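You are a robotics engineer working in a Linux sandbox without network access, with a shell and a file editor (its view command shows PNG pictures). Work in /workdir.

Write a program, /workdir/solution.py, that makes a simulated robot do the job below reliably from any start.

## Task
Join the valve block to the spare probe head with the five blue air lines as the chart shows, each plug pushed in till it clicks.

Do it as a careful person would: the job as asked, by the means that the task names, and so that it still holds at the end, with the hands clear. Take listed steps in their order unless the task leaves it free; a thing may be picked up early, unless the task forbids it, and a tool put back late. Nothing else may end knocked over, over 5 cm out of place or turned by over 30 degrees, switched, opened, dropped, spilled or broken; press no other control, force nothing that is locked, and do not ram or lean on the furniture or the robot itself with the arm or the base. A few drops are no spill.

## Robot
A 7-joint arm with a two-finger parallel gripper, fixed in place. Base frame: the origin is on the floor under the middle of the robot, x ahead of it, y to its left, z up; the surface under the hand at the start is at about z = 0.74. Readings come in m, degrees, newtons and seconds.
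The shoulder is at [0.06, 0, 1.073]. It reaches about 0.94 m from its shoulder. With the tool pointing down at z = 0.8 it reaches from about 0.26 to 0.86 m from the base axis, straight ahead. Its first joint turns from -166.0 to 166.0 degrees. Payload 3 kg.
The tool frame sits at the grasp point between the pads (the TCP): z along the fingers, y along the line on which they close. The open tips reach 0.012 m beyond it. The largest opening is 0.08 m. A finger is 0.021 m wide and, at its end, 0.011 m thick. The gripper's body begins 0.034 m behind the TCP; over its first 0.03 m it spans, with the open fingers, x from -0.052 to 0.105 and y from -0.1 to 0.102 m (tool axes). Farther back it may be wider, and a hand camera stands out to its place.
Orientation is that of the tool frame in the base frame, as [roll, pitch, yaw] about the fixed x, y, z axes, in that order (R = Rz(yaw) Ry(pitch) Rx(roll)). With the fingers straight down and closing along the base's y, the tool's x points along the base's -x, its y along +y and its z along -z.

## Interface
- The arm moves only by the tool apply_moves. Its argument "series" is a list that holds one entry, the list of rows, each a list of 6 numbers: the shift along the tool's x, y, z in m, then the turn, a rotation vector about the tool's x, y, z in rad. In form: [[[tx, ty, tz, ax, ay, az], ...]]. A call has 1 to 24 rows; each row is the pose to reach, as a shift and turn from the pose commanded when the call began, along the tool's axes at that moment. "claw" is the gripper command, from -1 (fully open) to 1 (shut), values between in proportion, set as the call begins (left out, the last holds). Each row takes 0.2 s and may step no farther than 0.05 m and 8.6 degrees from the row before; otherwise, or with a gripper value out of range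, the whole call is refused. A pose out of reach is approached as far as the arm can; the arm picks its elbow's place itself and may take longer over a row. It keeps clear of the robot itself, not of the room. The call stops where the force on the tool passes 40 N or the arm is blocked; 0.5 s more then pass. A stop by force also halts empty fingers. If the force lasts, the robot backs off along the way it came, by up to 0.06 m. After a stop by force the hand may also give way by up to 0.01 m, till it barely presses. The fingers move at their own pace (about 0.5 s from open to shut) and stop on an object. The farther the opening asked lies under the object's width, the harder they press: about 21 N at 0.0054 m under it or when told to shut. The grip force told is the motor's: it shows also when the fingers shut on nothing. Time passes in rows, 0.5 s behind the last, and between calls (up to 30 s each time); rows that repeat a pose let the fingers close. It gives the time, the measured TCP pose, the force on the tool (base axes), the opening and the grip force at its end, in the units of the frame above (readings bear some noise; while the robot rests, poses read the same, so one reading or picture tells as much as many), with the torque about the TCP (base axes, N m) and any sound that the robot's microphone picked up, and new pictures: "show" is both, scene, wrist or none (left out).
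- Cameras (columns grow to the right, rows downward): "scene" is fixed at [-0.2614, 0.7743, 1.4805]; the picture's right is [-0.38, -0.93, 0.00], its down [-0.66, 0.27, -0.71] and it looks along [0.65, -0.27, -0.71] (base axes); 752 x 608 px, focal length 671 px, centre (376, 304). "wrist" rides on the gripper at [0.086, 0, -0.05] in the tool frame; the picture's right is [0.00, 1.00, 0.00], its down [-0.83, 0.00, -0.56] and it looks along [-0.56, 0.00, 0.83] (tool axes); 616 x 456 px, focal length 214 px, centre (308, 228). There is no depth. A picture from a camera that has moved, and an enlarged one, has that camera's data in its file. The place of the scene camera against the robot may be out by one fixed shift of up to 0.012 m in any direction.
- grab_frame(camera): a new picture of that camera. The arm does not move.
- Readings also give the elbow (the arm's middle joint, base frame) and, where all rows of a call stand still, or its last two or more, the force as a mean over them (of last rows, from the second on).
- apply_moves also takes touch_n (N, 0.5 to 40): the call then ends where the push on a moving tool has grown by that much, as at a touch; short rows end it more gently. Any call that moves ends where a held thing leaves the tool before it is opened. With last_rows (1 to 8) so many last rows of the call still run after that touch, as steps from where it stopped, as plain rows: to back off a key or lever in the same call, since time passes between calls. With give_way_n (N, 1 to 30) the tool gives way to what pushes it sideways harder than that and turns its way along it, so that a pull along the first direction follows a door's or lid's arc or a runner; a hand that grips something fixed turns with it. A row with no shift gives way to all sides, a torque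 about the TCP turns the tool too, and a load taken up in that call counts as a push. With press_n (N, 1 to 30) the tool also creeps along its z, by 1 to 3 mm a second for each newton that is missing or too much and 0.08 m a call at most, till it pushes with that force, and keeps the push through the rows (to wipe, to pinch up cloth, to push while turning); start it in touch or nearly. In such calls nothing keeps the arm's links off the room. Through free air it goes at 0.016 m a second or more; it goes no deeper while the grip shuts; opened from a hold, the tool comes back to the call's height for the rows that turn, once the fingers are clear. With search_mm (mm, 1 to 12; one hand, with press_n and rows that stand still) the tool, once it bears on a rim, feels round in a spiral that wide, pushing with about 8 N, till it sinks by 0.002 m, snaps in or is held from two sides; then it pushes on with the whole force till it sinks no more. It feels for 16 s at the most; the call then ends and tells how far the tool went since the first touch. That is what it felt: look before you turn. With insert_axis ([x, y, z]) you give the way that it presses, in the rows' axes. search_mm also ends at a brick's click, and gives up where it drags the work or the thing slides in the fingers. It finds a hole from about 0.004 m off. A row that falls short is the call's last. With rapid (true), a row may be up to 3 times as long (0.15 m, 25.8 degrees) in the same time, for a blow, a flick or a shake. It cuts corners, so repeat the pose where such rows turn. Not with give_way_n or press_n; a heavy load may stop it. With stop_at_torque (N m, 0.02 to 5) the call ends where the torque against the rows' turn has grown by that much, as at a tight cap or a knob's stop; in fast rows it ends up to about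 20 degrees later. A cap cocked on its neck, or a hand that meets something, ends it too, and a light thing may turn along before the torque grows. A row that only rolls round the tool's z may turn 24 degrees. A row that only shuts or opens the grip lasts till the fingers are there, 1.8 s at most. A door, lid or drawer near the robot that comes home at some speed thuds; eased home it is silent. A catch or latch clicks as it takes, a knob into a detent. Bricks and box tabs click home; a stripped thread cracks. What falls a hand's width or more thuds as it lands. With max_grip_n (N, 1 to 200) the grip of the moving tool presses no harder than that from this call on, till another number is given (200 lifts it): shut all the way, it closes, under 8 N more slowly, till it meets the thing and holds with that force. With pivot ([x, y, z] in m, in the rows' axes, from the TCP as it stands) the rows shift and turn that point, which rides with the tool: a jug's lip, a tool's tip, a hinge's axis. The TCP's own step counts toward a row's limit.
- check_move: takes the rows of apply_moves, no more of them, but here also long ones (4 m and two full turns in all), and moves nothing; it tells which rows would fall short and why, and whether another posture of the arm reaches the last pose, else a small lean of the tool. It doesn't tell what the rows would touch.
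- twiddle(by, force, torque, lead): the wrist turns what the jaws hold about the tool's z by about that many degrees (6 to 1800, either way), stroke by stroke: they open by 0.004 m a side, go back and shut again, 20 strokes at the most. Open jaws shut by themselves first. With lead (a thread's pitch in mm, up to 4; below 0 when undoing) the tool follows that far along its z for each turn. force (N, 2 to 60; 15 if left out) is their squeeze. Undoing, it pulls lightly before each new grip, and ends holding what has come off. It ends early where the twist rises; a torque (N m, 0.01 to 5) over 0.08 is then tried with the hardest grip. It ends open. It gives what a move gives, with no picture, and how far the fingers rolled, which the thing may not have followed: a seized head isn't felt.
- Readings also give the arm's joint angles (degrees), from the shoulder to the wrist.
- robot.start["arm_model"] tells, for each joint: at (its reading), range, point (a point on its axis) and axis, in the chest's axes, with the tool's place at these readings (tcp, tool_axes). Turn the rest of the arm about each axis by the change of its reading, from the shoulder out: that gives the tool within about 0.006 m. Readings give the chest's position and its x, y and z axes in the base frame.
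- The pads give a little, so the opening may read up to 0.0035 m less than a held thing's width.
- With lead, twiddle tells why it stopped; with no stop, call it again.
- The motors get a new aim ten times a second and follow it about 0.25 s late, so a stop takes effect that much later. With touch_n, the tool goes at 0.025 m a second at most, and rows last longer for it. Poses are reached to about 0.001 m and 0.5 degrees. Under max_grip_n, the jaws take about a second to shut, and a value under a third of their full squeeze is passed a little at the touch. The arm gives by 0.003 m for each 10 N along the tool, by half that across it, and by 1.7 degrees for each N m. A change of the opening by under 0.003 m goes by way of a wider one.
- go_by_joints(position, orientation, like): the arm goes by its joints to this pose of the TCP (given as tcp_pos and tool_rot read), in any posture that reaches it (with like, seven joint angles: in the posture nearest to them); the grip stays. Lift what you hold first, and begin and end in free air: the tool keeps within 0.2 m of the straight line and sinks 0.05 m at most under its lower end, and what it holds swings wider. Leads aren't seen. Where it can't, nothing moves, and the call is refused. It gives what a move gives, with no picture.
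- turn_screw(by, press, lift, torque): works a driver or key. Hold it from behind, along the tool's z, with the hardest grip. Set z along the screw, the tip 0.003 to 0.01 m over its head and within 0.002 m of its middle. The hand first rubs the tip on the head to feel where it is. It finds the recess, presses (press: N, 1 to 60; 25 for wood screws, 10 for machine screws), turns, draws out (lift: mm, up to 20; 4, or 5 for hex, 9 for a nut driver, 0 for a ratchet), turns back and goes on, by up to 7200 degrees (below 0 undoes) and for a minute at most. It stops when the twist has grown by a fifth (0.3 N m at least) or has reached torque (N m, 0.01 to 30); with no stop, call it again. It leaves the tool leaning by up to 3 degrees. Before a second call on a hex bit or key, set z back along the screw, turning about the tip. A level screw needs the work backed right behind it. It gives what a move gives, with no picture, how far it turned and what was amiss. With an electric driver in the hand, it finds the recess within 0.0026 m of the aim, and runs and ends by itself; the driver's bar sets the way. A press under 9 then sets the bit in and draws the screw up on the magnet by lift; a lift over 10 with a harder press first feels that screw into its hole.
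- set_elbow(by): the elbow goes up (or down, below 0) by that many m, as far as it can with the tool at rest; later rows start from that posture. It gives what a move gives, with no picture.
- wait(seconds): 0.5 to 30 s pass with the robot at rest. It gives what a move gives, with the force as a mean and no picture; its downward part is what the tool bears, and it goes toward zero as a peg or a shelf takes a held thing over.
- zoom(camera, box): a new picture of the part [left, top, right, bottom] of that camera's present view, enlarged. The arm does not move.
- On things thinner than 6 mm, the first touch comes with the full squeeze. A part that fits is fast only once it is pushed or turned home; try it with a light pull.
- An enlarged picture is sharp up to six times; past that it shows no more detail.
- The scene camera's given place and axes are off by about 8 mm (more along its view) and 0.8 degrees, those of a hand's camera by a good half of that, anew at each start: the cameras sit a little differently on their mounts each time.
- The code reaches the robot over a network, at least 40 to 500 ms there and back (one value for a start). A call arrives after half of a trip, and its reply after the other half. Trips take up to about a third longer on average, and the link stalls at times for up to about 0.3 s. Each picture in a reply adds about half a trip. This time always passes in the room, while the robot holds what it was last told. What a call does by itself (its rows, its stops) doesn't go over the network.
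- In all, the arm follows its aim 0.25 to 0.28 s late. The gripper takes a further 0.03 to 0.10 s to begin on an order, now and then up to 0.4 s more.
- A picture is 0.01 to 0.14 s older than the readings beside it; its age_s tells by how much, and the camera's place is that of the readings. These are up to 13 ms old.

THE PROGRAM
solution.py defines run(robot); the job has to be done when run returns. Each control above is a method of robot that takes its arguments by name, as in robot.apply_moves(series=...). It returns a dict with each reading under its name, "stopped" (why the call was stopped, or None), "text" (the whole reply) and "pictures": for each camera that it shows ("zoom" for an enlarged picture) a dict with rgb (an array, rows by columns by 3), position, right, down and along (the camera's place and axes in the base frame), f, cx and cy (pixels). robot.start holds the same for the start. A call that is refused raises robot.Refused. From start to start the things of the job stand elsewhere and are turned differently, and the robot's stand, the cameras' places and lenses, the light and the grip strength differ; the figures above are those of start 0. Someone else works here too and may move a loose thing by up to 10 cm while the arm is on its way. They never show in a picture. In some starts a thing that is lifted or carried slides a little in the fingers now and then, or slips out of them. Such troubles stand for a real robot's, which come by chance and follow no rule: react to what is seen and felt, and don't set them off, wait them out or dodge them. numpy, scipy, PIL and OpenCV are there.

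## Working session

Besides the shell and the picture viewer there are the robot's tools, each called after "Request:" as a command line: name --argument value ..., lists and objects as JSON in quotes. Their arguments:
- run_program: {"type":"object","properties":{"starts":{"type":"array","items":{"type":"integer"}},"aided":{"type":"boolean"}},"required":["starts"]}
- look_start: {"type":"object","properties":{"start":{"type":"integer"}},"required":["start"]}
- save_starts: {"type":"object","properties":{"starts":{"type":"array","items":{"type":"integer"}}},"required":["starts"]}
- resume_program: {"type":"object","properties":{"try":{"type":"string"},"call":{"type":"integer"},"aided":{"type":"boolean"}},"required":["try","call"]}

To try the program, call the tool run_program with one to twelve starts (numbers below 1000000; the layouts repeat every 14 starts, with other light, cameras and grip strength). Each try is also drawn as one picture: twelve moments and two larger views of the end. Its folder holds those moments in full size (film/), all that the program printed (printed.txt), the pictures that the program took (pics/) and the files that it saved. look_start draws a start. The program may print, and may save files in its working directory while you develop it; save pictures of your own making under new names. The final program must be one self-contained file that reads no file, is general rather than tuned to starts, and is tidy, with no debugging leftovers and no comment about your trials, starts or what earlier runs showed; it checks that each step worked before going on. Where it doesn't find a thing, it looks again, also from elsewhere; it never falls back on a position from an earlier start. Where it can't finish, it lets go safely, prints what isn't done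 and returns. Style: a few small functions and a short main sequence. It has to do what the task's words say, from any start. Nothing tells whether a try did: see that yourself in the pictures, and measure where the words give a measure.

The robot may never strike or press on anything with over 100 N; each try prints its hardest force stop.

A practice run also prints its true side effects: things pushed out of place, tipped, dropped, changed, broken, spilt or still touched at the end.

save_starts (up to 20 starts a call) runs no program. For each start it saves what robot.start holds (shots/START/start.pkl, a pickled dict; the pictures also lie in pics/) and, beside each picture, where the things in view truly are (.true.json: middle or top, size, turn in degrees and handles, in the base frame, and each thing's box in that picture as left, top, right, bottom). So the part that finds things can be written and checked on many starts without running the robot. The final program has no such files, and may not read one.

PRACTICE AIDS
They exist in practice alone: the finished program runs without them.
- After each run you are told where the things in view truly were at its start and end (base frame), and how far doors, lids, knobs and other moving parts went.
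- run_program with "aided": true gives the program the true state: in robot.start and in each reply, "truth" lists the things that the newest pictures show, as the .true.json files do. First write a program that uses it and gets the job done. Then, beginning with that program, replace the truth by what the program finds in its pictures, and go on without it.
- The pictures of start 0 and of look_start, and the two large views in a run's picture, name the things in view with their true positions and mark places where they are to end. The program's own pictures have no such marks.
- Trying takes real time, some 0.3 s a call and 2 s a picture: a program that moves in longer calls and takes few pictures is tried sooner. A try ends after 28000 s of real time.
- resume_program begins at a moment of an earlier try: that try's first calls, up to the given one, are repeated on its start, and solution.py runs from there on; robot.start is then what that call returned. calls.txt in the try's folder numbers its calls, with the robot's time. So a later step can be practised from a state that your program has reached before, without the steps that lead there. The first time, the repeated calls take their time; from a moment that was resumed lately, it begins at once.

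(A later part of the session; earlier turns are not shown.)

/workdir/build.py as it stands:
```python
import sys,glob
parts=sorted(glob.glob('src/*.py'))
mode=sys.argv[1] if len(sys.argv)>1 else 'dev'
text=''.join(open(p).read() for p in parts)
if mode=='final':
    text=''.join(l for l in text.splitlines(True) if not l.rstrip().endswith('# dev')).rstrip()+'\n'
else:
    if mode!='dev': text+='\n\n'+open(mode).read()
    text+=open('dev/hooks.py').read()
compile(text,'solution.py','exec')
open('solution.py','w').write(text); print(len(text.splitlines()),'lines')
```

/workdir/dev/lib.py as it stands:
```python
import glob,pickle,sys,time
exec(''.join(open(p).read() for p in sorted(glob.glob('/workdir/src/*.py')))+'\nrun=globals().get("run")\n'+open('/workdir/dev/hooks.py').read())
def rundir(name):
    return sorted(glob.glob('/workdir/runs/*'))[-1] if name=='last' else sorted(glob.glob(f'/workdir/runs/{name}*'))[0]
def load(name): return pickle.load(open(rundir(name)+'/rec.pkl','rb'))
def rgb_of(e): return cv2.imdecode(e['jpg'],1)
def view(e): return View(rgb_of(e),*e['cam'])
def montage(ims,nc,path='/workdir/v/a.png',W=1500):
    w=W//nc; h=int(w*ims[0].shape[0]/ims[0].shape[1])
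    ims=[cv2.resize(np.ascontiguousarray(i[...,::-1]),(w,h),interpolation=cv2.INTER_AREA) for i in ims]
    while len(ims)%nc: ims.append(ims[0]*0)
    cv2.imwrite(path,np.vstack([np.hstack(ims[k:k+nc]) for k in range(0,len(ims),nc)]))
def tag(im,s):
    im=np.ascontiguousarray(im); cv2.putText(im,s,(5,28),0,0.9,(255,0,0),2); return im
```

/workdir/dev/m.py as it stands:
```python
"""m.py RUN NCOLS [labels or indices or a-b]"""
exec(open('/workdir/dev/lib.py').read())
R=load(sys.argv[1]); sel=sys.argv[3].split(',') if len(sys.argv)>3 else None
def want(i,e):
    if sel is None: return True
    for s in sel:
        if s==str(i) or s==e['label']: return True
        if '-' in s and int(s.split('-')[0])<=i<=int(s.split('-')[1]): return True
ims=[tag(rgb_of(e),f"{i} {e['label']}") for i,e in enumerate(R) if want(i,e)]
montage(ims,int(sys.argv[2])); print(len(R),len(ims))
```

```bash
cd /workdir && python - <<'E'
exec(open('/workdir/dev/lib.py').read())
R=load('047_start142'); print([(k,e['label']) for k,e in enumerate(R)][:20])
E
grep -v "^  <pic" runs/047_start142/log.txt | sed 's/ q \[[^]]*\] el [0-9.]*//; s/,ax\[[^]]*\]//g' | cut -c1-170 | sed -n 12,36p
```

```text
[(0, 'from_near'), (1, 'from_near'), (2, 'from_near'), (3, 'from_near'), (4, 'from_near'), (5, 'from_there'), (6, 'from_there'), (7, 'halves'), (8, 'halves'), (9, 'halves'), (10, 'halves'), (11, 'close_look'), (12, 'close_look'), (13, 'scene'), (14, 'halves'), (15, 'halves'), (16, 'halves'), (17, 'halves'), (18, 'close_look'), (19, 'close_look')]
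  [26 swing] [   0.2 -139.5  300.4] [-90   0   0] miss 0.0 0.0 F [ 0.1  0.4 -0.3] gap 80.2
  [28 hover] [ -0. -69. 214.] [-90  16   0] miss 0.7 0.1 F [-0.4 -0.1  0.6] gap 80.2
  [31 survey] [ -0.2  41.8 221.1] [-90  12   0] miss 1.0 0.3 F [-0.2 -0.9 -0.2] gap 80.2
survey Plug([ 131.  -101.     6.3],az0,s1.00) Plug([ 174.  -206.     6.3],az-10,s1.00) Plug([ 132.  -246.     6.3],az0,s0.99) Plug([ 106.  -166.     6.3],az0,s0.96) Plug(
choose Plug([-184.     6.     6.3],az-160,s0.84) [-0.1867  0.0039  0.0202 20.     15.     12.    ] 12.8159
  [43 close_look] [-164.8  -57.3  210.4] [20 15 12] miss 0.4 0.3 F [0.4 0.4 0.2] gap 22.4
  [46 close_look] [-186.6    3.8   70.9] [20 15 12] miss 0.7 0.3 F [-0.7  0.3  0.3] gap 22.4
close Plug([-182.     9.     6.3],az-170,s1.00) Plug([-183.     9.     6.3],az-170,s1.00) Plug([-181.8    8.9    7.9],az-170,s1.00) Plug([-183.1    8.2    5.6],az-168,s0.
  [48 pick_up] [-185.5    6.1   42. ] [20 15 12] miss 0.8 0.3 F [-0.6 -0.7  0.8] gap 22.4
  [50 creep] [-186.8    5.5   36.5] [20 15 12] miss 1.0 0.2 F [-0.1  0.2 -0.1] gap 22.4
  [53 pick_up] [-185.8    7.    20.1] [20 15 12] miss 0.8 0.2 F [-0.6 -0.3  0.4] gap 22.4
  [54 pick_up] [-185.3    6.9   20.1] [20 15 12] miss 0.3 0.2 F [1.8 0.3 0.3] gap 12.2
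  [56 draw] [-181.7    9.2   44.1] [19 15 12] miss 7.4 0.5 F [ 2.5 -0.7 -1.3] gap 12.2 stopped in row 4: touch
  [58 set_down] [-185.     6.4   32.2] [20 15 12] miss 0.4 0.3 F [ 2.5  0.6 -0.2] gap 12.2
  [60 set_down] [-185.7    6.    21.7] [20 15 12] miss 1.8 0.3 F [ 2.8 -0.5  0.7] gap 12.2
  [62 let_go] [-186.2    5.8   20.7] [20 15 12] miss 1.4 0.3 F [ 0.5 -0.2 -0.1] gap 22.0
  [65 rise] [-185.5    7.5  200. ] [20 15 12] miss 1.0 0.3 F [ 0.7 -0.1  0.3] gap 22.0
SETBACK the line is caught
  [67 let_go] [-185.4    7.5  200. ] [20 15 12] miss 0.8 0.2 F [-0.1 -0.2 -0.1] gap 22.0
  [68 rise] [-185.3    7.3  209.6] [20 15 12] miss 0.7 0.2 F [ 0.8  0.3 -0.4] gap 22.0
  [73 hover] [   0.2 -140.2  300.1] [-90   0   0] miss 0.3 0.3 F [0.3 0.1 0.3] gap 22.0
  [74 swing] [  -0.3 -140.2  300.1] [-90   0   0] miss 0.0 0.0 F [-0.9 -0.6 -0.8] gap 22.0
  [75 hover] [ 50.9 -68.8 213.3] [-90  17   0] miss 0.9 0.3 F [ 0.1 -0.1  0.7] gap 80.3
  [78 survey] [ 50.   42.1 219.5] [-90  12   0] miss 0.9 0.3 F [0.6 1.  0. ] gap 80.3
survey Plug([ 131.  -101.     6.3],az0,s1.00) Plug([ 173.  -206.     6.3],az-10,s1.00) Plug([ 132.  -246.     6.3],az0,s0.99) Plug([ 106.  -168.     6.3],az-10,s0.98) Plu
```

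```bash
cd /workdir && for n in 016_start2 017_start16 018_start16 019_start16 020_start16 021_start16 022_start16 023_start16; do echo "=== $n"; grep -v "^  <pic" runs/$n/log.txt | sed 's/ q \[[^]]*\] el [0-9.]*//; s/,ax\[[^]]*\]//g; s/miss [0-9.]* [0-9.]*//; s/  */ /g' | cut -c1-130 | tail -13; done; python dev/m.py 047_start142 2 9,10,12,13
```

```text
=== 016_start2
 [4 swing_to] [ 0.3 -140.2 300.2] [-90 0 0] F [ 0.9 -0.1 -0.1] gap 79.8
 [6 from_near] [ 0.2 -0.1 242.2] [-90 4 0] F [-0.7 0.4 1.2] gap 79.8
 [8 from_near] [-11.9 35.9 209.9] [-135 9 0] F [-0.1 0.1 -0.7] gap 79.8
 [11 from_near] [ 0.3 -35.9 206.1] [-90 -14 0] F [ 0.7 -0. -0.3] gap 79.8
 [13 from_near] [ 11.9 36.4 210.5] [-45 9 0] F [-0.1 0.3 -1.2] gap 79.8
 [16 from_near] [ 0.8 43.4 210.9] [-90 14 0] F [ 0.3 -0.8 -0.7] gap 79.8
calibrate 39 0.62 [ 3. -2.8 10.8 4.5 -2.5 -1.7 -4.6 -0.5 0.4 -316. -4.6 -0.5 0.4 -286.4]
 [19 run] [ 0.5 -140.5 300.6] [-90 0 0] F [ 0.2 -0.5 0.6] gap 79.8
 [23 run] [104.3 40.7 124.8] [20 -6 0] F [-1.1 -0.2 1.1] gap 79.8 stopped in row 18: the force on the tool passed its limit at 40 
 [26 rise] [104.2 40.3 249.8] [20 -6 0] F [-0.5 0.2 0.1] gap 79.8
 [29 run] [173.1 -2.3 84.2] [-20 -36 0] F [-0.2 0.5 0.7] gap 79.8
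 [32 rise] [174.1 -2. 250.2] [-20 -36 0] F [ 0.1 -1.1 -0.2] gap 79.8
 [34 run] [ 0.3 -140.4 300.3] [-90 0 0] F [-0.1 0.5 0.1] gap 79.8
=== 017_start16
 [52 run] [-195.8 5.9 21.4] [30 0 12] F [ 4.9 0. -0.7] gap 11.7
 [54 run] [-196.8 6.7 20.6] [30 0 12] F [ 6.4 0.3 -0.9] gap 11.7
 [56 run] [-198. 6.8 20.4] [30 0 12] F [ 8.7 0.3 -1.2] gap 11.7
 [57 run] [-198.6 7.7 20.9] [30 0 12] F [10.5 0.9 -1.2] gap 11.7
 [58 run] [-199.7 7.4 20. ] [30 0 12] F [12.3 0.5 -1.3] gap 11.7
 [60 run] [-200.3 8.2 19.8] [30 0 12] F [13.2 0.9 -1.4] gap 11.7
 [61 run] [-201.4 9. 19.9] [29 0 12] F [16.2 1. -0.4] gap 11.8
 [62 run] [-203.9 10.8 19.9] [29 1 12] F [17.3 1.6 -0.4] gap 11.7
 [64 run] [-204.9 10.4 19.6] [29 1 12] F [18.4 2.3 -1.5] gap 11.7
 [65 run] [-206.9 11.4 20.1] [29 1 12] F [18. 2.2 -1. ] gap 11.7
 [67 run] [-208.8 10.8 20.5] [29 1 12] F [17.7 2. -1.2] gap 11.7
 [68 run] [-210.2 11.1 20.3] [29 1 12] F [18.8 2.6 -1.2] gap 11.7
 [70 run] [-212.3 11.8 20.4] [29 1 12] F [18.6 2.7 -1.5] gap 11.8
=== 018_start16
 [49 run] [-193.9 5.1 22.4] [30 0 12] F [ 2. -0.1 -0.3] gap 11.7
 [51 run] [-189. 19.3 22.9] [25 15 18] F [ 0.4 0.4 -0.4] gap 11.7
 [54 run] [-186. 34.5 24.5] [22 22 20] F [ 1.9 -1.2 -0.3] gap 11.7
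 [56 run] [-188.6 46.8 27.8] [20 22 20] F [-0.1 -0.4 0.5] gap 0.0 stopped in row 6: the held thing left the tool
=== 019_start16
 [41 run] [-184.7 8.8 64.5] [24 0 4] F [-0.7 -1.7 1.4] gap 24.0
 [42 run] [-191.1 6.3 47.1] [25 2 7] F [ -6.2 -12.2 18.9] gap 24.0
 [44 creep] [-189.3 3.4 31.9] [26 3 9] F [-11.3 -20.7 21.6] gap 24.0
 [45 run] [-189.4 4.3 30.4] [26 4 10] F [-0.6 -0.8 1. ] gap 24.0 stopped in row 5: touch
 [47 run] [-188.9 4.4 30.4] [26 4 9] F [-0.5 -1.7 0.6] gap 0.0
 [48 run] [-188.9 5. 36.1] [26 3 9] F [ 0. -0.1 -0.5] gap 0.0
 [50 run] [-181.8 17.2 28.8] [25 13 16] F [1.5 0.1 1.5] gap 0.1 stopped in row 9: the force on the tool passed its limit at 40 N (
 [53 run] [-177.1 35.3 25.7] [22 22 20] F [-0.4 0.7 -0.4] gap 0.0
 [54 run] [-176.3 45.1 29. ] [20 26 20] F [-2.7 -1.6 -0.4] gap 0.0
 [56 run] [-177.7 46.4 28.8] [20 26 20] F [-1.4 -1.4 0.8] gap 0.0
=== 020_start16
 [41 run] [-184.2 9.7 90.5] [24 0 4] F [0.2 0.6 0. ] gap 22.4
 [46 run] [-186.6 7.9 61.1] [24 0 5] F [-1.1 -2.5 2.4] gap 22.4 stopped in row 20: touch
 [47 report] [-185.7 7.3 61.5] [24 0 4] F [-1.9 -2.1 2.5] gap 22.4
F [-2.6143 0.9687 -2.5762] M [ 0.223 0.2346 -0.1861] r0 [ 0.0294 -0.0736 -0.0575] dir [-0.6887 0.2552 -0.6787] corner [ 0.0377 -0.
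 [49 rise] [-185.3 9.4 100.3] [24 0 4] F [-0.2 0.5 0. ] gap 22.4
 [50 run] [-181.8 9. 89.9] [ 5 0 -1] F [ 0.6 -0.1 -0.5] gap 22.4
 [53 run] [-181.1 9.7 79.1] [5 0 0] F [ 0.2 -0.9 2.2] gap 22.4 stopped in row 10: touch
 [54 report] [-180.8 9.3 80. ] [5 0 0] F [ 0.2 -1.4 3.1] gap 22.4
F [ 0.1202 1.4872 -3.0897] M [ 0.2729 0.0454 -0.0397] r0 [ 0.0069 -0.0712 -0.034 ] dir [ 0.035 0.4335 -0.9005] corner [ 0.009 -0.0
 [56 rise] [-180.4 8.7 97.5] [ 5 0 -1] F [-0.1 -0.2 0.4] gap 22.4
=== 021_start16
 [53 run] [-184. 8.1 19.2] [22 20 0] F [ 1.2 0.2 -0.2] gap 13.4
0.0077
 [55 run] [-181.5 21. 24.5] [22 26 10] F [-0.1 -1.1 -0.3] gap 13.4
0.0114
 [57 run] [-177.5 35. 26. ] [22 32 19] F [ 1.4 -2. -1.3] gap 13.4
0.0038
 [58 run] [-174.5 44.9 28. ] [20 35 20] F [ 3.3 -2.6 -2.6] gap 13.4
 [60 run] [-175.5 45. 27.3] [20 35 20] F [ 5. -3.4 -2.1] gap 13.4
 [61 run] [-176.9 45.1 26. ] [20 35 20] F [ 6.6 -4.3 -2.3] gap 13.5
 [63 run] [-177.9 45.3 25.5] [20 35 20] F [ 7.8 -4.7 -3.1] gap 13.5
 [64 run] [-178.9 45.6 25.4] [20 35 19] F [10.3 -5.8 -3.4] gap 13.2
 [65 run] [-180.8 45.4 23.9] [20 35 19] F [13.6 -7.2 -3.6] gap 13.6
 [67 run] [-181.3 45.9 23.3] [20 35 19] F [15.8 -8.7 -4.3] gap 13.6
=== 022_start16
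[4.7, -16.9, -3.8]
[4.9, -17.4, -4.0]
0.0055
 [111 run] [-169.5 45.1 37.2] [30 40 20] F [ 5.6 -4.5 -3.4] gap 13.2
0.0056
 [113 run] [-163.1 45.4 56.1] [60 45 11] F [-0.3 -0.3 0. ] gap 0.1 stopped in row 8: the held thing left the tool
0.0141
 [115 run] [-138.8 49.9 58. ] [89 45 0] F [-0.9 0.4 -0.5] gap 0.1
0.0121
 [118 run] [-119.5 52.4 54.9] [89 45 0] F [-0.3 -0. -0.1] gap 0.1
=== 023_start16
 [54 run] [-165.2 11.1 16.3] [28 35 0] F [ 0.7 -0.4 3.9] gap 2.4
 [55 run] [-165.1 11.4 18.2] [28 35 0] F [ 0.5 -0.3 0.2] gap 2.4
0.0008
 [57 run] [-163.7 25.5 19.8] [25 35 10] F [ 8.5 -2.3 -0.4] gap 2.6
0.0053
 [59 run] [-158.1 36.4 24.1] [22 38 19] F [10.1 -5.3 -2.3] gap 2.6
0.0033
 [60 run] [-155.5 41.9 27.7] [20 42 23] F [ 10.4 -15.8 -4.9] gap 2.6
 [62 run] [-155.8 42.6 27.8] [20 42 22] F [ 13.3 -15.7 -3.5] gap 2.6
 [64 run] [-156.3 42.8 27.3] [20 42 22] F [ 14.1 -14.1 -3.4] gap 2.6
 [65 run] [-156.8 43.5 26.4] [20 42 22] F [ 16.8 -15.7 -2.4] gap 2.6
 [66 run] [-157.4 43.9 25.6] [20 43 22] F [ 21.9 -17.1 -3.6] gap 2.6
 [68 run] [-158.2 44.7 25. ] [20 43 22] F [ 25.2 -19.1 -5.1] gap 2.4
181 4
```

View /workdir/v/a.png

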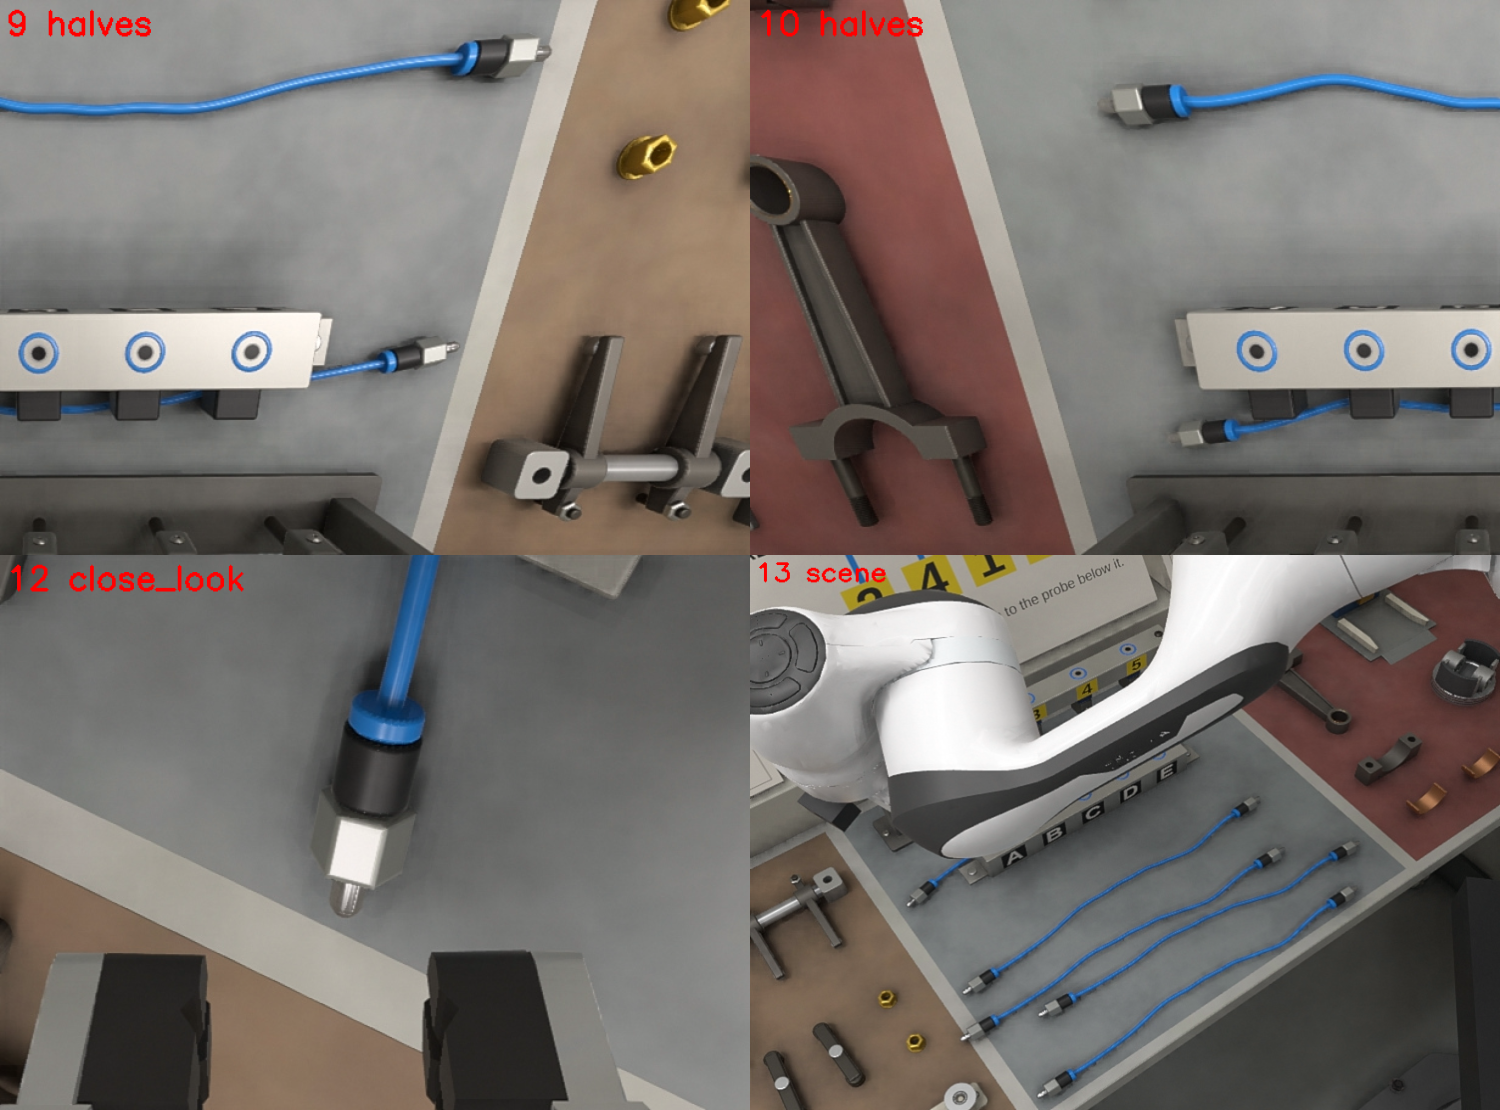

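```bash
cd /workdir && cat > dev/e17.py <<'E'
_join_all = join_all
def join_all(job, pairs):
    return _join_all(job, [dict((p[0], p) for p in pairs)[k] for k in (3, 1, 4, 2, 0)])
E
python build.py dev/e17.py
```

```text
1280 lines
```

Request:
run_program --starts '[150,151,152,153,155,157,158,160,161,162,163,167]'

```text
start 150: the program ran to its end; ended at 783 s after 471 calls; force stops 0; side effects: none; picture: runs/049_start150/film.png
truly, at the start (base frame, m): blue air line middle [0.075, 0.4, 0.743]; air line plug middle [-0.047, 0.518, 0.746], turned 133.0 degrees; air line plug middle [0.192, 0.279, 0.746], turned 127.0 degrees; blue air line middle [0.067, 0.467, 0.743]; air line plug middle [-0.054, 0.585, 0.746], turned 133.0 degrees; air line plug middle [0.184, 0.345, 0.746], turned 127.0 degrees; blue air line middle [0.131, 0.474, 0.743]; air line plug middle [0.001, 0.582, 0.746], turned 137.0 degrees; air line plug middle [0.257, 0.362, 0.746], turned 132.0 degrees; blue air line middle [0.16, 0.509, 0.743]; air line plug middle [0.039, 0.626, 0.746], turned 132.0 degrees; air line plug middle [0.277, 0.387, 0.746], turned 123.0 degrees; blue air line middle [0.181, 0.56, 0.743]; air line plug middle [0.063, 0.681, 0.746], turned 131.0 degrees; air line plug middle [0.294, 0.435, 0.746], turned 126.0 degrees; rod cap middle [0.34, 0.261, 0.754], turned -45.0 degrees
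truly, at the end (base frame, m): blue air line middle [0.276, 0.647, 0.872]; air line plug middle [0.341, 0.599, 0.861], turned 88.0 degrees; air line plug middle [0.195, 0.611, 0.785], turned -167.0 degrees; blue air line middle [0.334, 0.591, 0.877]; air line plug middle [0.386, 0.554, 0.861], turned 89.0 degrees; air line plug middle [0.263, 0.544, 0.786], turned -153.0 degrees; blue air line middle [0.335, 0.588, 0.871]; air line plug middle [0.296, 0.509, 0.786], turned 13.0 degrees; air line plug middle [0.296, 0.644, 0.861], turned -100.0 degrees; blue air line middle [0.236, 0.639, 0.867]; air line plug middle [0.206, 0.735, 0.861], turned 88.0 degrees; air line plug middle [0.229, 0.577, 0.785], turned -168.0 degrees; blue air line middle [0.207, 0.711, 0.874]; air line plug middle [0.16, 0.645, 0.785], turned 7.0 degrees; air line plug middle [0.251, 0.69, 0.861], turned -89.0 degrees; spring retainer middle [-0.109, 0.618, 0.757], turned -45.0 degrees
All five lines are joined.
real time 1078

start 151: the program ran to its end; ended at 955 s after 519 calls; force stops 0; side effects: none; picture: runs/049_start151/film.png
truly, at the start (base frame, m): blue air line middle [0.113, 0.498, 0.743]; air line plug middle [-0.012, 0.611, 0.746], turned 135.0 degrees; air line plug middle [0.234, 0.381, 0.746], turned 129.0 degrees; blue air line middle [0.151, 0.591, 0.743]; air line plug middle [0.065, 0.737, 0.747], turned 123.0 degrees; air line plug middle [0.232, 0.443, 0.747], turned 120.0 degrees; blue air line middle [0.238, 0.711, 0.81]; air line plug middle [0.349, 0.81, 0.831], turned 127.0 degrees; air line plug middle [0.178, 0.575, 0.749], turned -17.0 degrees; blue air line middle [0.177, 0.578, 0.744]; air line plug middle [0.036,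 0.67, 0.746], turned 15.0 degrees; air line plug middle [0.312, 0.479, 0.746], turned 92.0 degrees; blue air line middle [0.26, 0.595, 0.743]; air line plug middle [0.143, 0.716, 0.746], turned 131.0 degrees; air line plug middle [0.373, 0.469, 0.746], turned 125.0 degrees; bearing shell middle [0.358, 0.292, 0.75], turned -45.0 degrees
truly, at the end (base frame, m): blue air line middle [0.399, 0.646, 0.877]; air line plug middle [0.367, 0.715, 0.861], turned 88.0 degrees; air line plug middle [0.368, 0.58, 0.785], turned -178.0 degrees; blue air line middle [0.349, 0.708, 0.886]; air line plug middle [0.412, 0.67, 0.861], turned 85.0 degrees; air line plug middle [0.265, 0.682, 0.785], turned 174.0 degrees; blue air line middle [0.293, 0.72, 0.855]; air line plug middle [0.299, 0.648, 0.785], turned -159.0 degrees; air line plug middle [0.276, 0.805, 0.862], turned 29.0 degrees; blue air line middle [0.398, 0.663, 0.877]; air line plug middle [0.333, 0.614, 0.785], turned 32.0 degrees; air line plug middle [0.457, 0.625, 0.861], turned -90.0 degrees; blue air line middle [0.308, 0.768, 0.87]; air line plug middle [0.322, 0.761, 0.862], turned 89.0 degrees; air line plug middle [0.231, 0.716, 0.785], turned -171.0 degrees; spring retainer middle [-0.038, 0.689, 0.757], turned -45.0 degrees
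Line C-1: the line's far end is not in view.
Line C-1: the line's far end is not in view.
All five lines are joined.
real time 1287

start 152: the program ran to its end; ended at 758 s after 446 calls; force stops 0; side effects: none; picture: runs/049_start152/film.png
truly, at the start (base frame, m): blue air line middle [0.198, 0.378, 0.743]; air line plug middle [0.076, 0.494, 0.746], turned 139.0 degrees; air line plug middle [0.313, 0.254, 0.746], turned 134.0 degrees; blue air line middle [0.146, 0.457, 0.743]; air line plug middle [0.009, 0.553, 0.746], turned 131.0 degrees; air line plug middle [0.273, 0.347, 0.746], turned 129.0 degrees; blue air line middle [0.172, 0.574, 0.744]; air line plug middle [0.093, 0.722, 0.746], turned 107.0 degrees; air line plug middle [0.245, 0.424, 0.746], turned 153.0 degrees; blue air line middle [0.254, 0.432, 0.744]; air line plug middle [0.15, 0.562, 0.747], turned -42.0 degrees; air line plug middle [0.334, 0.284, 0.746], turned 105.0 degrees; blue air line middle [0.187, 0.551, 0.743]; air line plug middle [0.04, 0.634, 0.746], turned 146.0 degrees; air line plug middle [0.333, 0.467, 0.746], turned 134.0 degrees; air line chart middle [0.477, 0.763, 0.953], turned -43.0 degrees
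truly, at the end (base frame, m): blue air line middle [0.351, 0.646, 0.873]; air line plug middle [0.266, 0.611, 0.786], turned 16.0 degrees; air line plug middle [0.412, 0.599, 0.861], turned -88.0 degrees; blue air line middle [0.405, 0.59, 0.875]; air line plug middle [0.333, 0.544, 0.785], turned 7.0 degrees; air line plug middle [0.457, 0.554, 0.861], turned -88.0 degrees; blue air line middle [0.308, 0.649, 0.864]; air line plug middle [0.276, 0.735, 0.861], turned 94.0 degrees; air line plug middle [0.3, 0.577, 0.785], turned -168.0 degrees; blue air line middle [0.384, 0.609, 0.868]; air line plug middle [0.367, 0.645, 0.861], turned 85.0 degrees; air line plug middle [0.367, 0.51, 0.785], turned -153.0 degrees; blue air line middle [0.301, 0.693, 0.879]; air line plug middle [0.231, 0.645, 0.785], turned 16.0 degrees; air line plug middle [0.321, 0.69, 0.861], turned -99.0 degrees; spring retainer middle [-0.038, 0.618, 0.757], turned -45.0 degrees
All five lines are joined.
real time 1054

start 153: the program ran to its end; ended at 833 s after 503 calls; force stops 0; side effects: none; picture: runs/049_start153/film.png
truly, at the start (base frame, m): blue air line middle [0.017, 0.456, 0.743]; air line plug middle [-0.101, 0.576, 0.746], turned 138.0 degrees; air line plug middle [0.131, 0.331, 0.746], turned 129.0 degrees; blue air line middle [0.049, 0.5, 0.743]; air line plug middle [-0.079, 0.611, 0.746], turned 136.0 degrees; air line plug middle [0.172, 0.384, 0.746], turned 130.0 degrees; blue air line middle [0.02, 0.586, 0.743]; air line plug middle [-0.1, 0.705, 0.746], turned 132.0 degrees; air line plug middle [0.136, 0.463, 0.746], turned 127.0 degrees; blue air line middle [0.15, 0.555, 0.743]; air line plug middle [0.021, 0.662,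 0.746], turned 127.0 degrees; air line plug middle [0.275, 0.442, 0.746], turned 114.0 degrees; blue air line middle [0.036, 0.599, 0.746]; air line plug middle [0.007, 0.746, 0.746], turned 134.0 degrees; air line plug middle [-0.041, 0.464, 0.746], turned -135.0 degrees; connecting rod middle [0.378, 0.439, 0.75], turned -45.0 degrees
truly, at the end (base frame, m): blue air line middle [0.18, 0.722, 0.865]; air line plug middle [0.135, 0.806, 0.861], turned 91.0 degrees; air line plug middle [0.158, 0.648, 0.785], turned -167.0 degrees; blue air line middle [0.204, 0.718, 0.871]; air line plug middle [0.27, 0.67, 0.862], turned 89.0 degrees; air line plug middle [0.124, 0.682, 0.785], turned -163.0 degrees; blue air line middle [0.265, 0.653, 0.868]; air line plug middle [0.225, 0.715, 0.862], turned 91.0 degrees; air line plug middle [0.226, 0.58, 0.786], turned -159.0 degrees; blue air line middle [0.126, 0.778, 0.887]; air line plug middle [0.179, 0.761, 0.863], turned 95.0 degrees; air line plug middle [0.09, 0.716, 0.785], turned -169.0 degrees; blue air line middle [0.262, 0.661, 0.878]; air line plug middle [0.316, 0.625, 0.861], turned 87.0 degrees; air line plug middle [0.192, 0.614, 0.785], turned -151.0 degrees; spring retainer middle [-0.18, 0.689, 0.757], turned -45.0 degrees
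All five lines are joined.
real time 1161

start 155: the program ran to its end; ended at 806 s after 491 calls; force stops 0; side effects: none; picture: runs/049_start155/film.png
truly, at the start (base frame, m): blue air line middle [0.052, 0.526, 0.743]; air line plug middle [-0.068, 0.644, 0.746], turned 133.0 degrees; air line plug middle [0.169, 0.404, 0.746], turned 127.0 degrees; blue air line middle [0.112, 0.51, 0.743]; air line plug middle [-0.005, 0.632, 0.746], turned 131.0 degrees; air line plug middle [0.225, 0.384, 0.746], turned 125.0 degrees; blue air line middle [0.135, 0.551, 0.743]; air line plug middle [0.014, 0.669, 0.746], turned 133.0 degrees; air line plug middle [0.252, 0.429, 0.746], turned 127.0 degrees; blue air line middle [0.126, 0.643, 0.743]; air line plug middle [0.031, 0.782, 0.746], turned 121.0 degrees; air line plug middle [0.216, 0.5, 0.746], turned 116.0 degrees; blue air line middle [0.2, 0.619, 0.743]; air line plug middle [0.079, 0.737, 0.746], turned 132.0 degrees; air line plug middle [0.316, 0.496, 0.746], turned 127.0 degrees; spring retainer middle [-0.109, 0.689, 0.757], turned -45.0 degrees
truly, at the end (base frame, m): blue air line middle [0.315, 0.677, 0.869]; air line plug middle [0.296, 0.715, 0.861], turned 87.0 degrees; air line plug middle [0.297, 0.58, 0.785], turned -160.0 degrees; blue air line middle [0.286, 0.715, 0.872]; air line plug middle [0.341, 0.67, 0.861], turned 84.0 degrees; air line plug middle [0.195, 0.682, 0.786], turned -173.0 degrees; blue air line middle [0.327, 0.663, 0.875]; air line plug middle [0.386, 0.625, 0.861], turned 135.0 degrees; air line plug middle [0.262, 0.614, 0.786], turned -139.0 degrees; blue air line middle [0.24, 0.713, 0.87]; air line plug middle [0.205, 0.805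, 0.862], turned 82.0 degrees; air line plug middle [0.229, 0.648, 0.785], turned -168.0 degrees; blue air line middle [0.202, 0.777, 0.886]; air line plug middle [0.251, 0.761, 0.861], turned 86.0 degrees; air line plug middle [0.161, 0.716, 0.785], turned -174.0 degrees; spring retainer middle [-0.109, 0.689, 0.757], turned -45.0 degrees
All five lines are joined.
real time 1113

start 157: the program ran to its end; ended at 890 s after 520 calls; force stops 0; side effects: none; picture: runs/049_start157/film.png
truly, at the start (base frame, m): blue air line middle [0.356, 0.266, 0.743]; air line plug middle [0.353, 0.435, 0.746], turned 90.0 degrees; air line plug middle [0.356, 0.097, 0.746], turned 85.0 degrees; blue air line middle [0.319, 0.174, 0.743]; air line plug middle [0.319, 0.343, 0.746], turned 87.0 degrees; air line plug middle [0.313, 0.005, 0.746], turned 81.0 degrees; blue air line middle [0.448, 0.136, 0.762]; air line plug middle [0.574, 0.224, 0.753], turned 167.0 degrees; air line plug middle [0.369, -0.002, 0.746], turned 39.0 degrees; blue air line middle [0.418, 0.19, 0.743]; air line plug middle [0.411, 0.359, 0.746], turned 90.0 degrees; air line plug middle [0.42, 0.021, 0.746], turned 85.0 degrees; blue air line middle [0.44, 0.258, 0.743]; air line plug middle [0.431, 0.426, 0.746], turned 90.0 degrees; air line plug middle [0.443, 0.089, 0.746], turned 84.0 degrees; spring retainer middle [0.31, 0.464, 0.757], turned -90.0 degrees
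truly, at the end (base frame, m): blue air line middle [0.6, 0.213, 0.871]; air line plug middle [0.615, 0.133, 0.861], turned 49.0 degrees; air line plug middle [0.52, 0.245, 0.785], turned 165.0 degrees; blue air line middle [0.601, 0.124, 0.867]; air line plug middle [0.615, 0.197, 0.861], turned 35.0 degrees; air line plug middle [0.52, 0.101, 0.785], turned 146.0 degrees; blue air line middle [0.605, 0.128, 0.876]; air line plug middle [0.615, 0.069, 0.862], turned 15.0 degrees; air line plug middle [0.52, 0.149, 0.785], turned 162.0 degrees; blue air line middle [0.602, 0.239, 0.864]; air line plug middle [0.615, 0.325, 0.861], turned 34.0 degrees; air line plug middle [0.52, 0.197, 0.785], turned 146.0 degrees; blue air line middle [0.6, 0.26, 0.872]; air line plug middle [0.52, 0.293, 0.785], turned -39.0 degrees; air line plug middle [0.615, 0.261, 0.861], turned -134.0 degrees; spring retainer middle [0.31, 0.464, 0.757], turned -90.0 degrees
Line B-4: the plug has slid in the fingers.
All five lines are joined.
real time 1189

start 158: the program ran to its end; ended at 880 s after 449 calls; force stops 0; side effects: none; picture: runs/049_start158/film.png
truly, at the start (base frame, m): blue air line middle [0.153, 0.475, 0.743]; air line plug middle [0.032, 0.593, 0.746], turned 133.0 degrees; air line plug middle [0.27, 0.353, 0.746], turned 127.0 degrees; blue air line middle [0.207, 0.475, 0.743]; air line plug middle [0.081, 0.588, 0.746], turned 135.0 degrees; air line plug middle [0.328, 0.357, 0.746], turned 129.0 degrees; blue air line middle [0.22, 0.52, 0.743]; air line plug middle [0.097, 0.636, 0.746], turned 134.0 degrees; air line plug middle [0.339, 0.4, 0.746], turned 128.0 degrees; blue air line middle [0.271, 0.519, 0.743];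 air line plug middle [0.148, 0.634, 0.746], turned 134.0 degrees; air line plug middle [0.39, 0.399, 0.746], turned 128.0 degrees; blue air line middle [0.228, 0.583, 0.743]; air line plug middle [0.096, 0.687, 0.746], turned 139.0 degrees; air line plug middle [0.357, 0.473, 0.746], turned 133.0 degrees
truly, at the end (base frame, m): blue air line middle [0.378, 0.68, 0.872]; air line plug middle [0.447, 0.634, 0.862], turned 82.0 degrees; air line plug middle [0.301, 0.647, 0.785], turned -157.0 degrees; blue air line middle [0.438, 0.626, 0.877]; air line plug middle [0.369, 0.579, 0.785], turned 14.0 degrees; air line plug middle [0.492, 0.589, 0.861], turned -88.0 degrees; blue air line middle [0.443, 0.617, 0.866]; air line plug middle [0.401, 0.68, 0.862], turned 87.0 degrees; air line plug middle [0.402, 0.545, 0.786], turned -169.0 degrees; blue air line middle [0.304, 0.74, 0.887]; air line plug middle [0.356, 0.725, 0.861], turned 92.0 degrees; air line plug middle [0.266, 0.68, 0.786], turned -166.0 degrees; blue air line middle [0.359, 0.705, 0.868]; air line plug middle [0.335, 0.613, 0.785], turned 13.0 degrees; air line plug middle [0.311, 0.77, 0.861], turned -89.0 degrees; spring retainer middle [-0.003, 0.653, 0.757], turned -45.0 degrees
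All five lines are joined.
real time 1104

start 160: the program ran to its end; ended at 823 s after 475 calls; force stops 0; side effects: none; picture: runs/049_start160/film.png
truly, at the start (base frame, m): blue air line middle [0.056, 0.447, 0.743]; air line plug middle [-0.064, 0.566, 0.746], turned 132.0 degrees; air line plug middle [0.171, 0.324, 0.746], turned 127.0 degrees; blue air line middle [0.116, 0.453, 0.743]; air line plug middle [-0.004, 0.572, 0.746], turned 132.0 degrees; air line plug middle [0.232, 0.331, 0.746], turned 127.0 degrees; blue air line middle [0.15, 0.492, 0.743]; air line plug middle [0.017, 0.596, 0.746], turned 138.0 degrees; air line plug middle [0.279, 0.384, 0.746], turned 131.0 degrees; blue air line middle [0.093, 0.576, 0.743]; air line plug middle [-0.027, 0.695, 0.746], turned 133.0 degrees; air line plug middle [0.207, 0.452, 0.746], turned 124.0 degrees; blue air line middle [0.123, 0.608, 0.743]; air line plug middle [0.013, 0.736, 0.746], turned 128.0 degrees; air line plug middle [0.229, 0.477, 0.746], turned 122.0 degrees; rod cap middle [0.305, 0.296, 0.754], turned -45.0 degrees
truly, at the end (base frame, m): blue air line middle [0.239, 0.68, 0.874]; air line plug middle [0.306, 0.634, 0.861], turned 88.0 degrees; air line plug middle [0.16, 0.647, 0.785], turned -164.0 degrees; blue air line middle [0.299, 0.626, 0.876]; air line plug middle [0.351, 0.589, 0.862], turned 87.0 degrees; air line plug middle [0.227, 0.579, 0.785], turned -164.0 degrees; blue air line middle [0.301, 0.623, 0.871]; air line plug middle [0.261, 0.545, 0.786], turned 16.0 degrees; air line plug middle [0.26, 0.68, 0.861], turned -138.0 degrees; blue air line middle [0.219, 0.694, 0.871]; air line plug middle [0.193, 0.613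, 0.785], turned 23.0 degrees; air line plug middle [0.17, 0.77, 0.861], turned -92.0 degrees; blue air line middle [0.166, 0.742, 0.885]; air line plug middle [0.215, 0.725, 0.861], turned 88.0 degrees; air line plug middle [0.125, 0.681, 0.785], turned -164.0 degrees; spring retainer middle [-0.144, 0.653, 0.757], turned -45.0 degrees
All five lines are joined.
real time 1112

start 161: the program ran to its end; ended at 827 s after 513 calls; force stops 0; side effects: none; picture: runs/049_start161/film.png
truly, at the start (base frame, m): blue air line middle [0.136, 0.428, 0.743]; air line plug middle [0.016, 0.548, 0.746], turned 132.0 degrees; air line plug middle [0.251, 0.305, 0.746], turned 127.0 degrees; blue air line middle [0.228, 0.423, 0.744]; air line plug middle [0.105, 0.536, 0.746], turned 3.0 degrees; air line plug middle [0.358, 0.315, 0.746], turned 103.0 degrees; blue air line middle [0.159, 0.498, 0.744]; air line plug middle [0.029, 0.605, 0.746], turned 122.0 degrees; air line plug middle [0.291, 0.4, 0.747], turned -24.0 degrees; blue air line middle [0.241, 0.499, 0.743]; air line plug middle [0.12, 0.617, 0.746], turned 132.0 degrees; air line plug middle [0.357, 0.377, 0.746], turned 127.0 degrees; blue air line middle [0.244, 0.559, 0.743]; air line plug middle [0.131, 0.684, 0.746], turned 129.0 degrees; air line plug middle [0.353, 0.43, 0.746], turned 123.0 degrees
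truly, at the end (base frame, m): blue air line middle [0.409, 0.584, 0.867]; air line plug middle [0.367, 0.645, 0.861], turned 89.0 degrees; air line plug middle [0.367, 0.51, 0.785], turned -165.0 degrees; blue air line middle [0.347, 0.65, 0.87]; air line plug middle [0.266, 0.612, 0.785], turned 138.0 degrees; air line plug middle [0.412, 0.599, 0.861], turned -156.0 degrees; blue air line middle [0.404, 0.591, 0.876]; air line plug middle [0.334, 0.544, 0.786], turned 19.0 degrees; air line plug middle [0.457, 0.554, 0.861], turned -91.0 degrees; blue air line middle [0.308, 0.639, 0.866]; air line plug middle [0.276, 0.735, 0.861], turned 89.0 degrees; air line plug middle [0.3, 0.577, 0.785], turned -167.0 degrees; blue air line middle [0.272, 0.708, 0.884]; air line plug middle [0.322, 0.69, 0.861], turned 94.0 degrees; air line plug middle [0.232, 0.645, 0.785], turned -167.0 degrees; spring retainer middle [-0.038, 0.618, 0.757], turned -45.0 degrees
All five lines are joined.
real time 1253

start 162: the program ran to its end; ended at 1014 s after 517 calls; force stops 0; side effects: none; picture: runs/049_start162/film.png
truly, at the start (base frame, m): blue air line middle [0.112, 0.369, 0.743]; air line plug middle [-0.007, 0.489, 0.746], turned 132.0 degrees; air line plug middle [0.226, 0.245, 0.746], turned 126.0 degrees; blue air line middle [0.116, 0.445, 0.743]; air line plug middle [-0.008, 0.559, 0.746], turned 134.0 degrees; air line plug middle [0.236, 0.326, 0.746], turned 129.0 degrees; blue air line middle [0.132, 0.48, 0.743]; air line plug middle [0.01, 0.598, 0.746], turned 132.0 degrees; air line plug middle [0.249, 0.359, 0.746], turned 123.0 degrees; blue air line middle [0.169, 0.507, 0.743]; air line plug middle [0.05, 0.627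, 0.746], turned 132.0 degrees; air line plug middle [0.283, 0.383, 0.746], turned 126.0 degrees; blue air line middle [0.142, 0.564, 0.743]; air line plug middle [0.015, 0.676, 0.746], turned 135.0 degrees; air line plug middle [0.264, 0.447, 0.746], turned 130.0 degrees; spring retainer middle [-0.109, 0.618, 0.757], turned -45.0 degrees
truly, at the end (base frame, m): blue air line middle [0.339, 0.581, 0.865]; air line plug middle [0.296, 0.645, 0.861], turned 89.0 degrees; air line plug middle [0.297, 0.51, 0.785], turned -171.0 degrees; blue air line middle [0.333, 0.591, 0.874]; air line plug middle [0.263, 0.544, 0.785], turned 25.0 degrees; air line plug middle [0.386, 0.554, 0.861], turned -91.0 degrees; blue air line middle [0.275, 0.645, 0.872]; air line plug middle [0.341, 0.599, 0.861], turned 94.0 degrees; air line plug middle [0.195, 0.611, 0.785], turned -169.0 degrees; blue air line middle [0.248, 0.647, 0.862]; air line plug middle [0.205, 0.735, 0.861], turned 94.0 degrees; air line plug middle [0.229, 0.577, 0.785], turned -165.0 degrees; blue air line middle [0.24, 0.665, 0.867]; air line plug middle [0.161, 0.645, 0.785], turned 13.0 degrees; air line plug middle [0.251, 0.69, 0.861], turned -92.0 degrees; spring retainer middle [-0.109, 0.618, 0.757], turned -45.0 degrees
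All five lines are joined.
real time 1315

start 163: the program ran to its end; ended at 1034 s after 580 calls; force stops 0; side effects: none; picture: runs/049_start163/film.png
truly, at the start (base frame, m): blue air line middle [0.06, 0.445, 0.743]; air line plug middle [-0.062, 0.562, 0.746], turned 133.0 degrees; air line plug middle [0.178, 0.325, 0.746], turned 128.0 degrees; blue air line middle [0.081, 0.471, 0.743]; air line plug middle [-0.04, 0.589, 0.746], turned 133.0 degrees; air line plug middle [0.197, 0.349, 0.746], turned 127.0 degrees; blue air line middle [0.075, 0.538, 0.743]; air line plug middle [-0.046, 0.655, 0.746], turned 133.0 degrees; air line plug middle [0.193, 0.417, 0.746], turned 127.0 degrees; blue air line middle [0.137, 0.512, 0.743]; air line plug middle [0.021, 0.635, 0.746], turned 130.0 degrees; air line plug middle [0.248, 0.385, 0.746], turned 125.0 degrees; blue air line middle [0.168, 0.552, 0.743]; air line plug middle [0.057, 0.68, 0.746], turned 128.0 degrees; air line plug middle [0.275, 0.421, 0.746], turned 122.0 degrees; spring retainer middle [-0.144, 0.653, 0.757], turned -45.0 degrees
truly, at the end (base frame, m): blue air line middle [0.303, 0.613, 0.864]; air line plug middle [0.26, 0.68, 0.861], turned 88.0 degrees; air line plug middle [0.261, 0.545, 0.785], turned -167.0 degrees; blue air line middle [0.239, 0.684, 0.867]; air line plug middle [0.159, 0.647, 0.785], turned 21.0 degrees; air line plug middle [0.306, 0.635, 0.861], turned -90.0 degrees; blue air line middle [0.293, 0.627, 0.876]; air line plug middle [0.227, 0.579, 0.785], turned 29.0 degrees; air line plug middle [0.351, 0.589, 0.861], turned -85.0 degrees; blue air line middle [0.192, 0.677, 0.868]; air line plug middle [0.17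, 0.77, 0.861], turned 85.0 degrees; air line plug middle [0.194, 0.613, 0.786], turned -176.0 degrees; blue air line middle [0.176, 0.745, 0.879]; air line plug middle [0.215, 0.726, 0.863], turned 86.0 degrees; air line plug middle [0.125, 0.681, 0.785], turned -165.0 degrees; spring retainer middle [-0.144, 0.653, 0.757], turned -45.0 degrees
Line A-2: the plug did not click.
All five lines are joined.
real time 1407

start 167: the program ran to its end; ended at 734 s after 451 calls; force stops 0; side effects: none; picture: runs/049_start167/film.png
truly, at the start (base frame, m): blue air line middle [0.017, 0.456, 0.743]; air line plug middle [-0.101, 0.576, 0.746], turned 138.0 degrees; air line plug middle [0.131, 0.331, 0.746], turned 129.0 degrees; blue air line middle [0.049, 0.5, 0.743]; air line plug middle [-0.079, 0.611, 0.746], turned 136.0 degrees; air line plug middle [0.172, 0.384, 0.746], turned 130.0 degrees; blue air line middle [0.02, 0.586, 0.743]; air line plug middle [-0.1, 0.705, 0.746], turned 132.0 degrees; air line plug middle [0.136, 0.463, 0.746], turned 127.0 degrees; blue air line middle [0.15, 0.555, 0.743]; air line plug middle [0.021, 0.662, 0.746], turned 127.0 degrees; air line plug middle [0.275, 0.442, 0.746], turned 114.0 degrees; blue air line middle [0.036, 0.599, 0.746]; air line plug middle [0.007, 0.746, 0.746], turned 134.0 degrees; air line plug middle [-0.041, 0.464, 0.746], turned -135.0 degrees; rod cap middle [0.27, 0.331, 0.754], turned -45.0 degrees
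truly, at the end (base frame, m): blue air line middle [0.185, 0.729, 0.87]; air line plug middle [0.135, 0.806, 0.861], turned 89.0 degrees; air line plug middle [0.158, 0.648, 0.785], turned -168.0 degrees; blue air line middle [0.202, 0.715, 0.872]; air line plug middle [0.27, 0.67, 0.861], turned 88.0 degrees; air line plug middle [0.124, 0.682, 0.785], turned -162.0 degrees; blue air line middle [0.265, 0.645, 0.87]; air line plug middle [0.225, 0.715, 0.861], turned 92.0 degrees; air line plug middle [0.226, 0.58, 0.785], turned -166.0 degrees; blue air line middle [0.129, 0.777, 0.886]; air line plug middle [0.18, 0.761, 0.861], turned 91.0 degrees; air line plug middle [0.09, 0.716, 0.785], turned -170.0 degrees; blue air line middle [0.26, 0.66, 0.881]; air line plug middle [0.315, 0.625, 0.862], turned 102.0 degrees; air line plug middle [0.192, 0.614, 0.785], turned -152.0 degrees; spring retainer middle [-0.18, 0.689, 0.757], turned -45.0 degrees
All five lines are joined.
real time 1094
```

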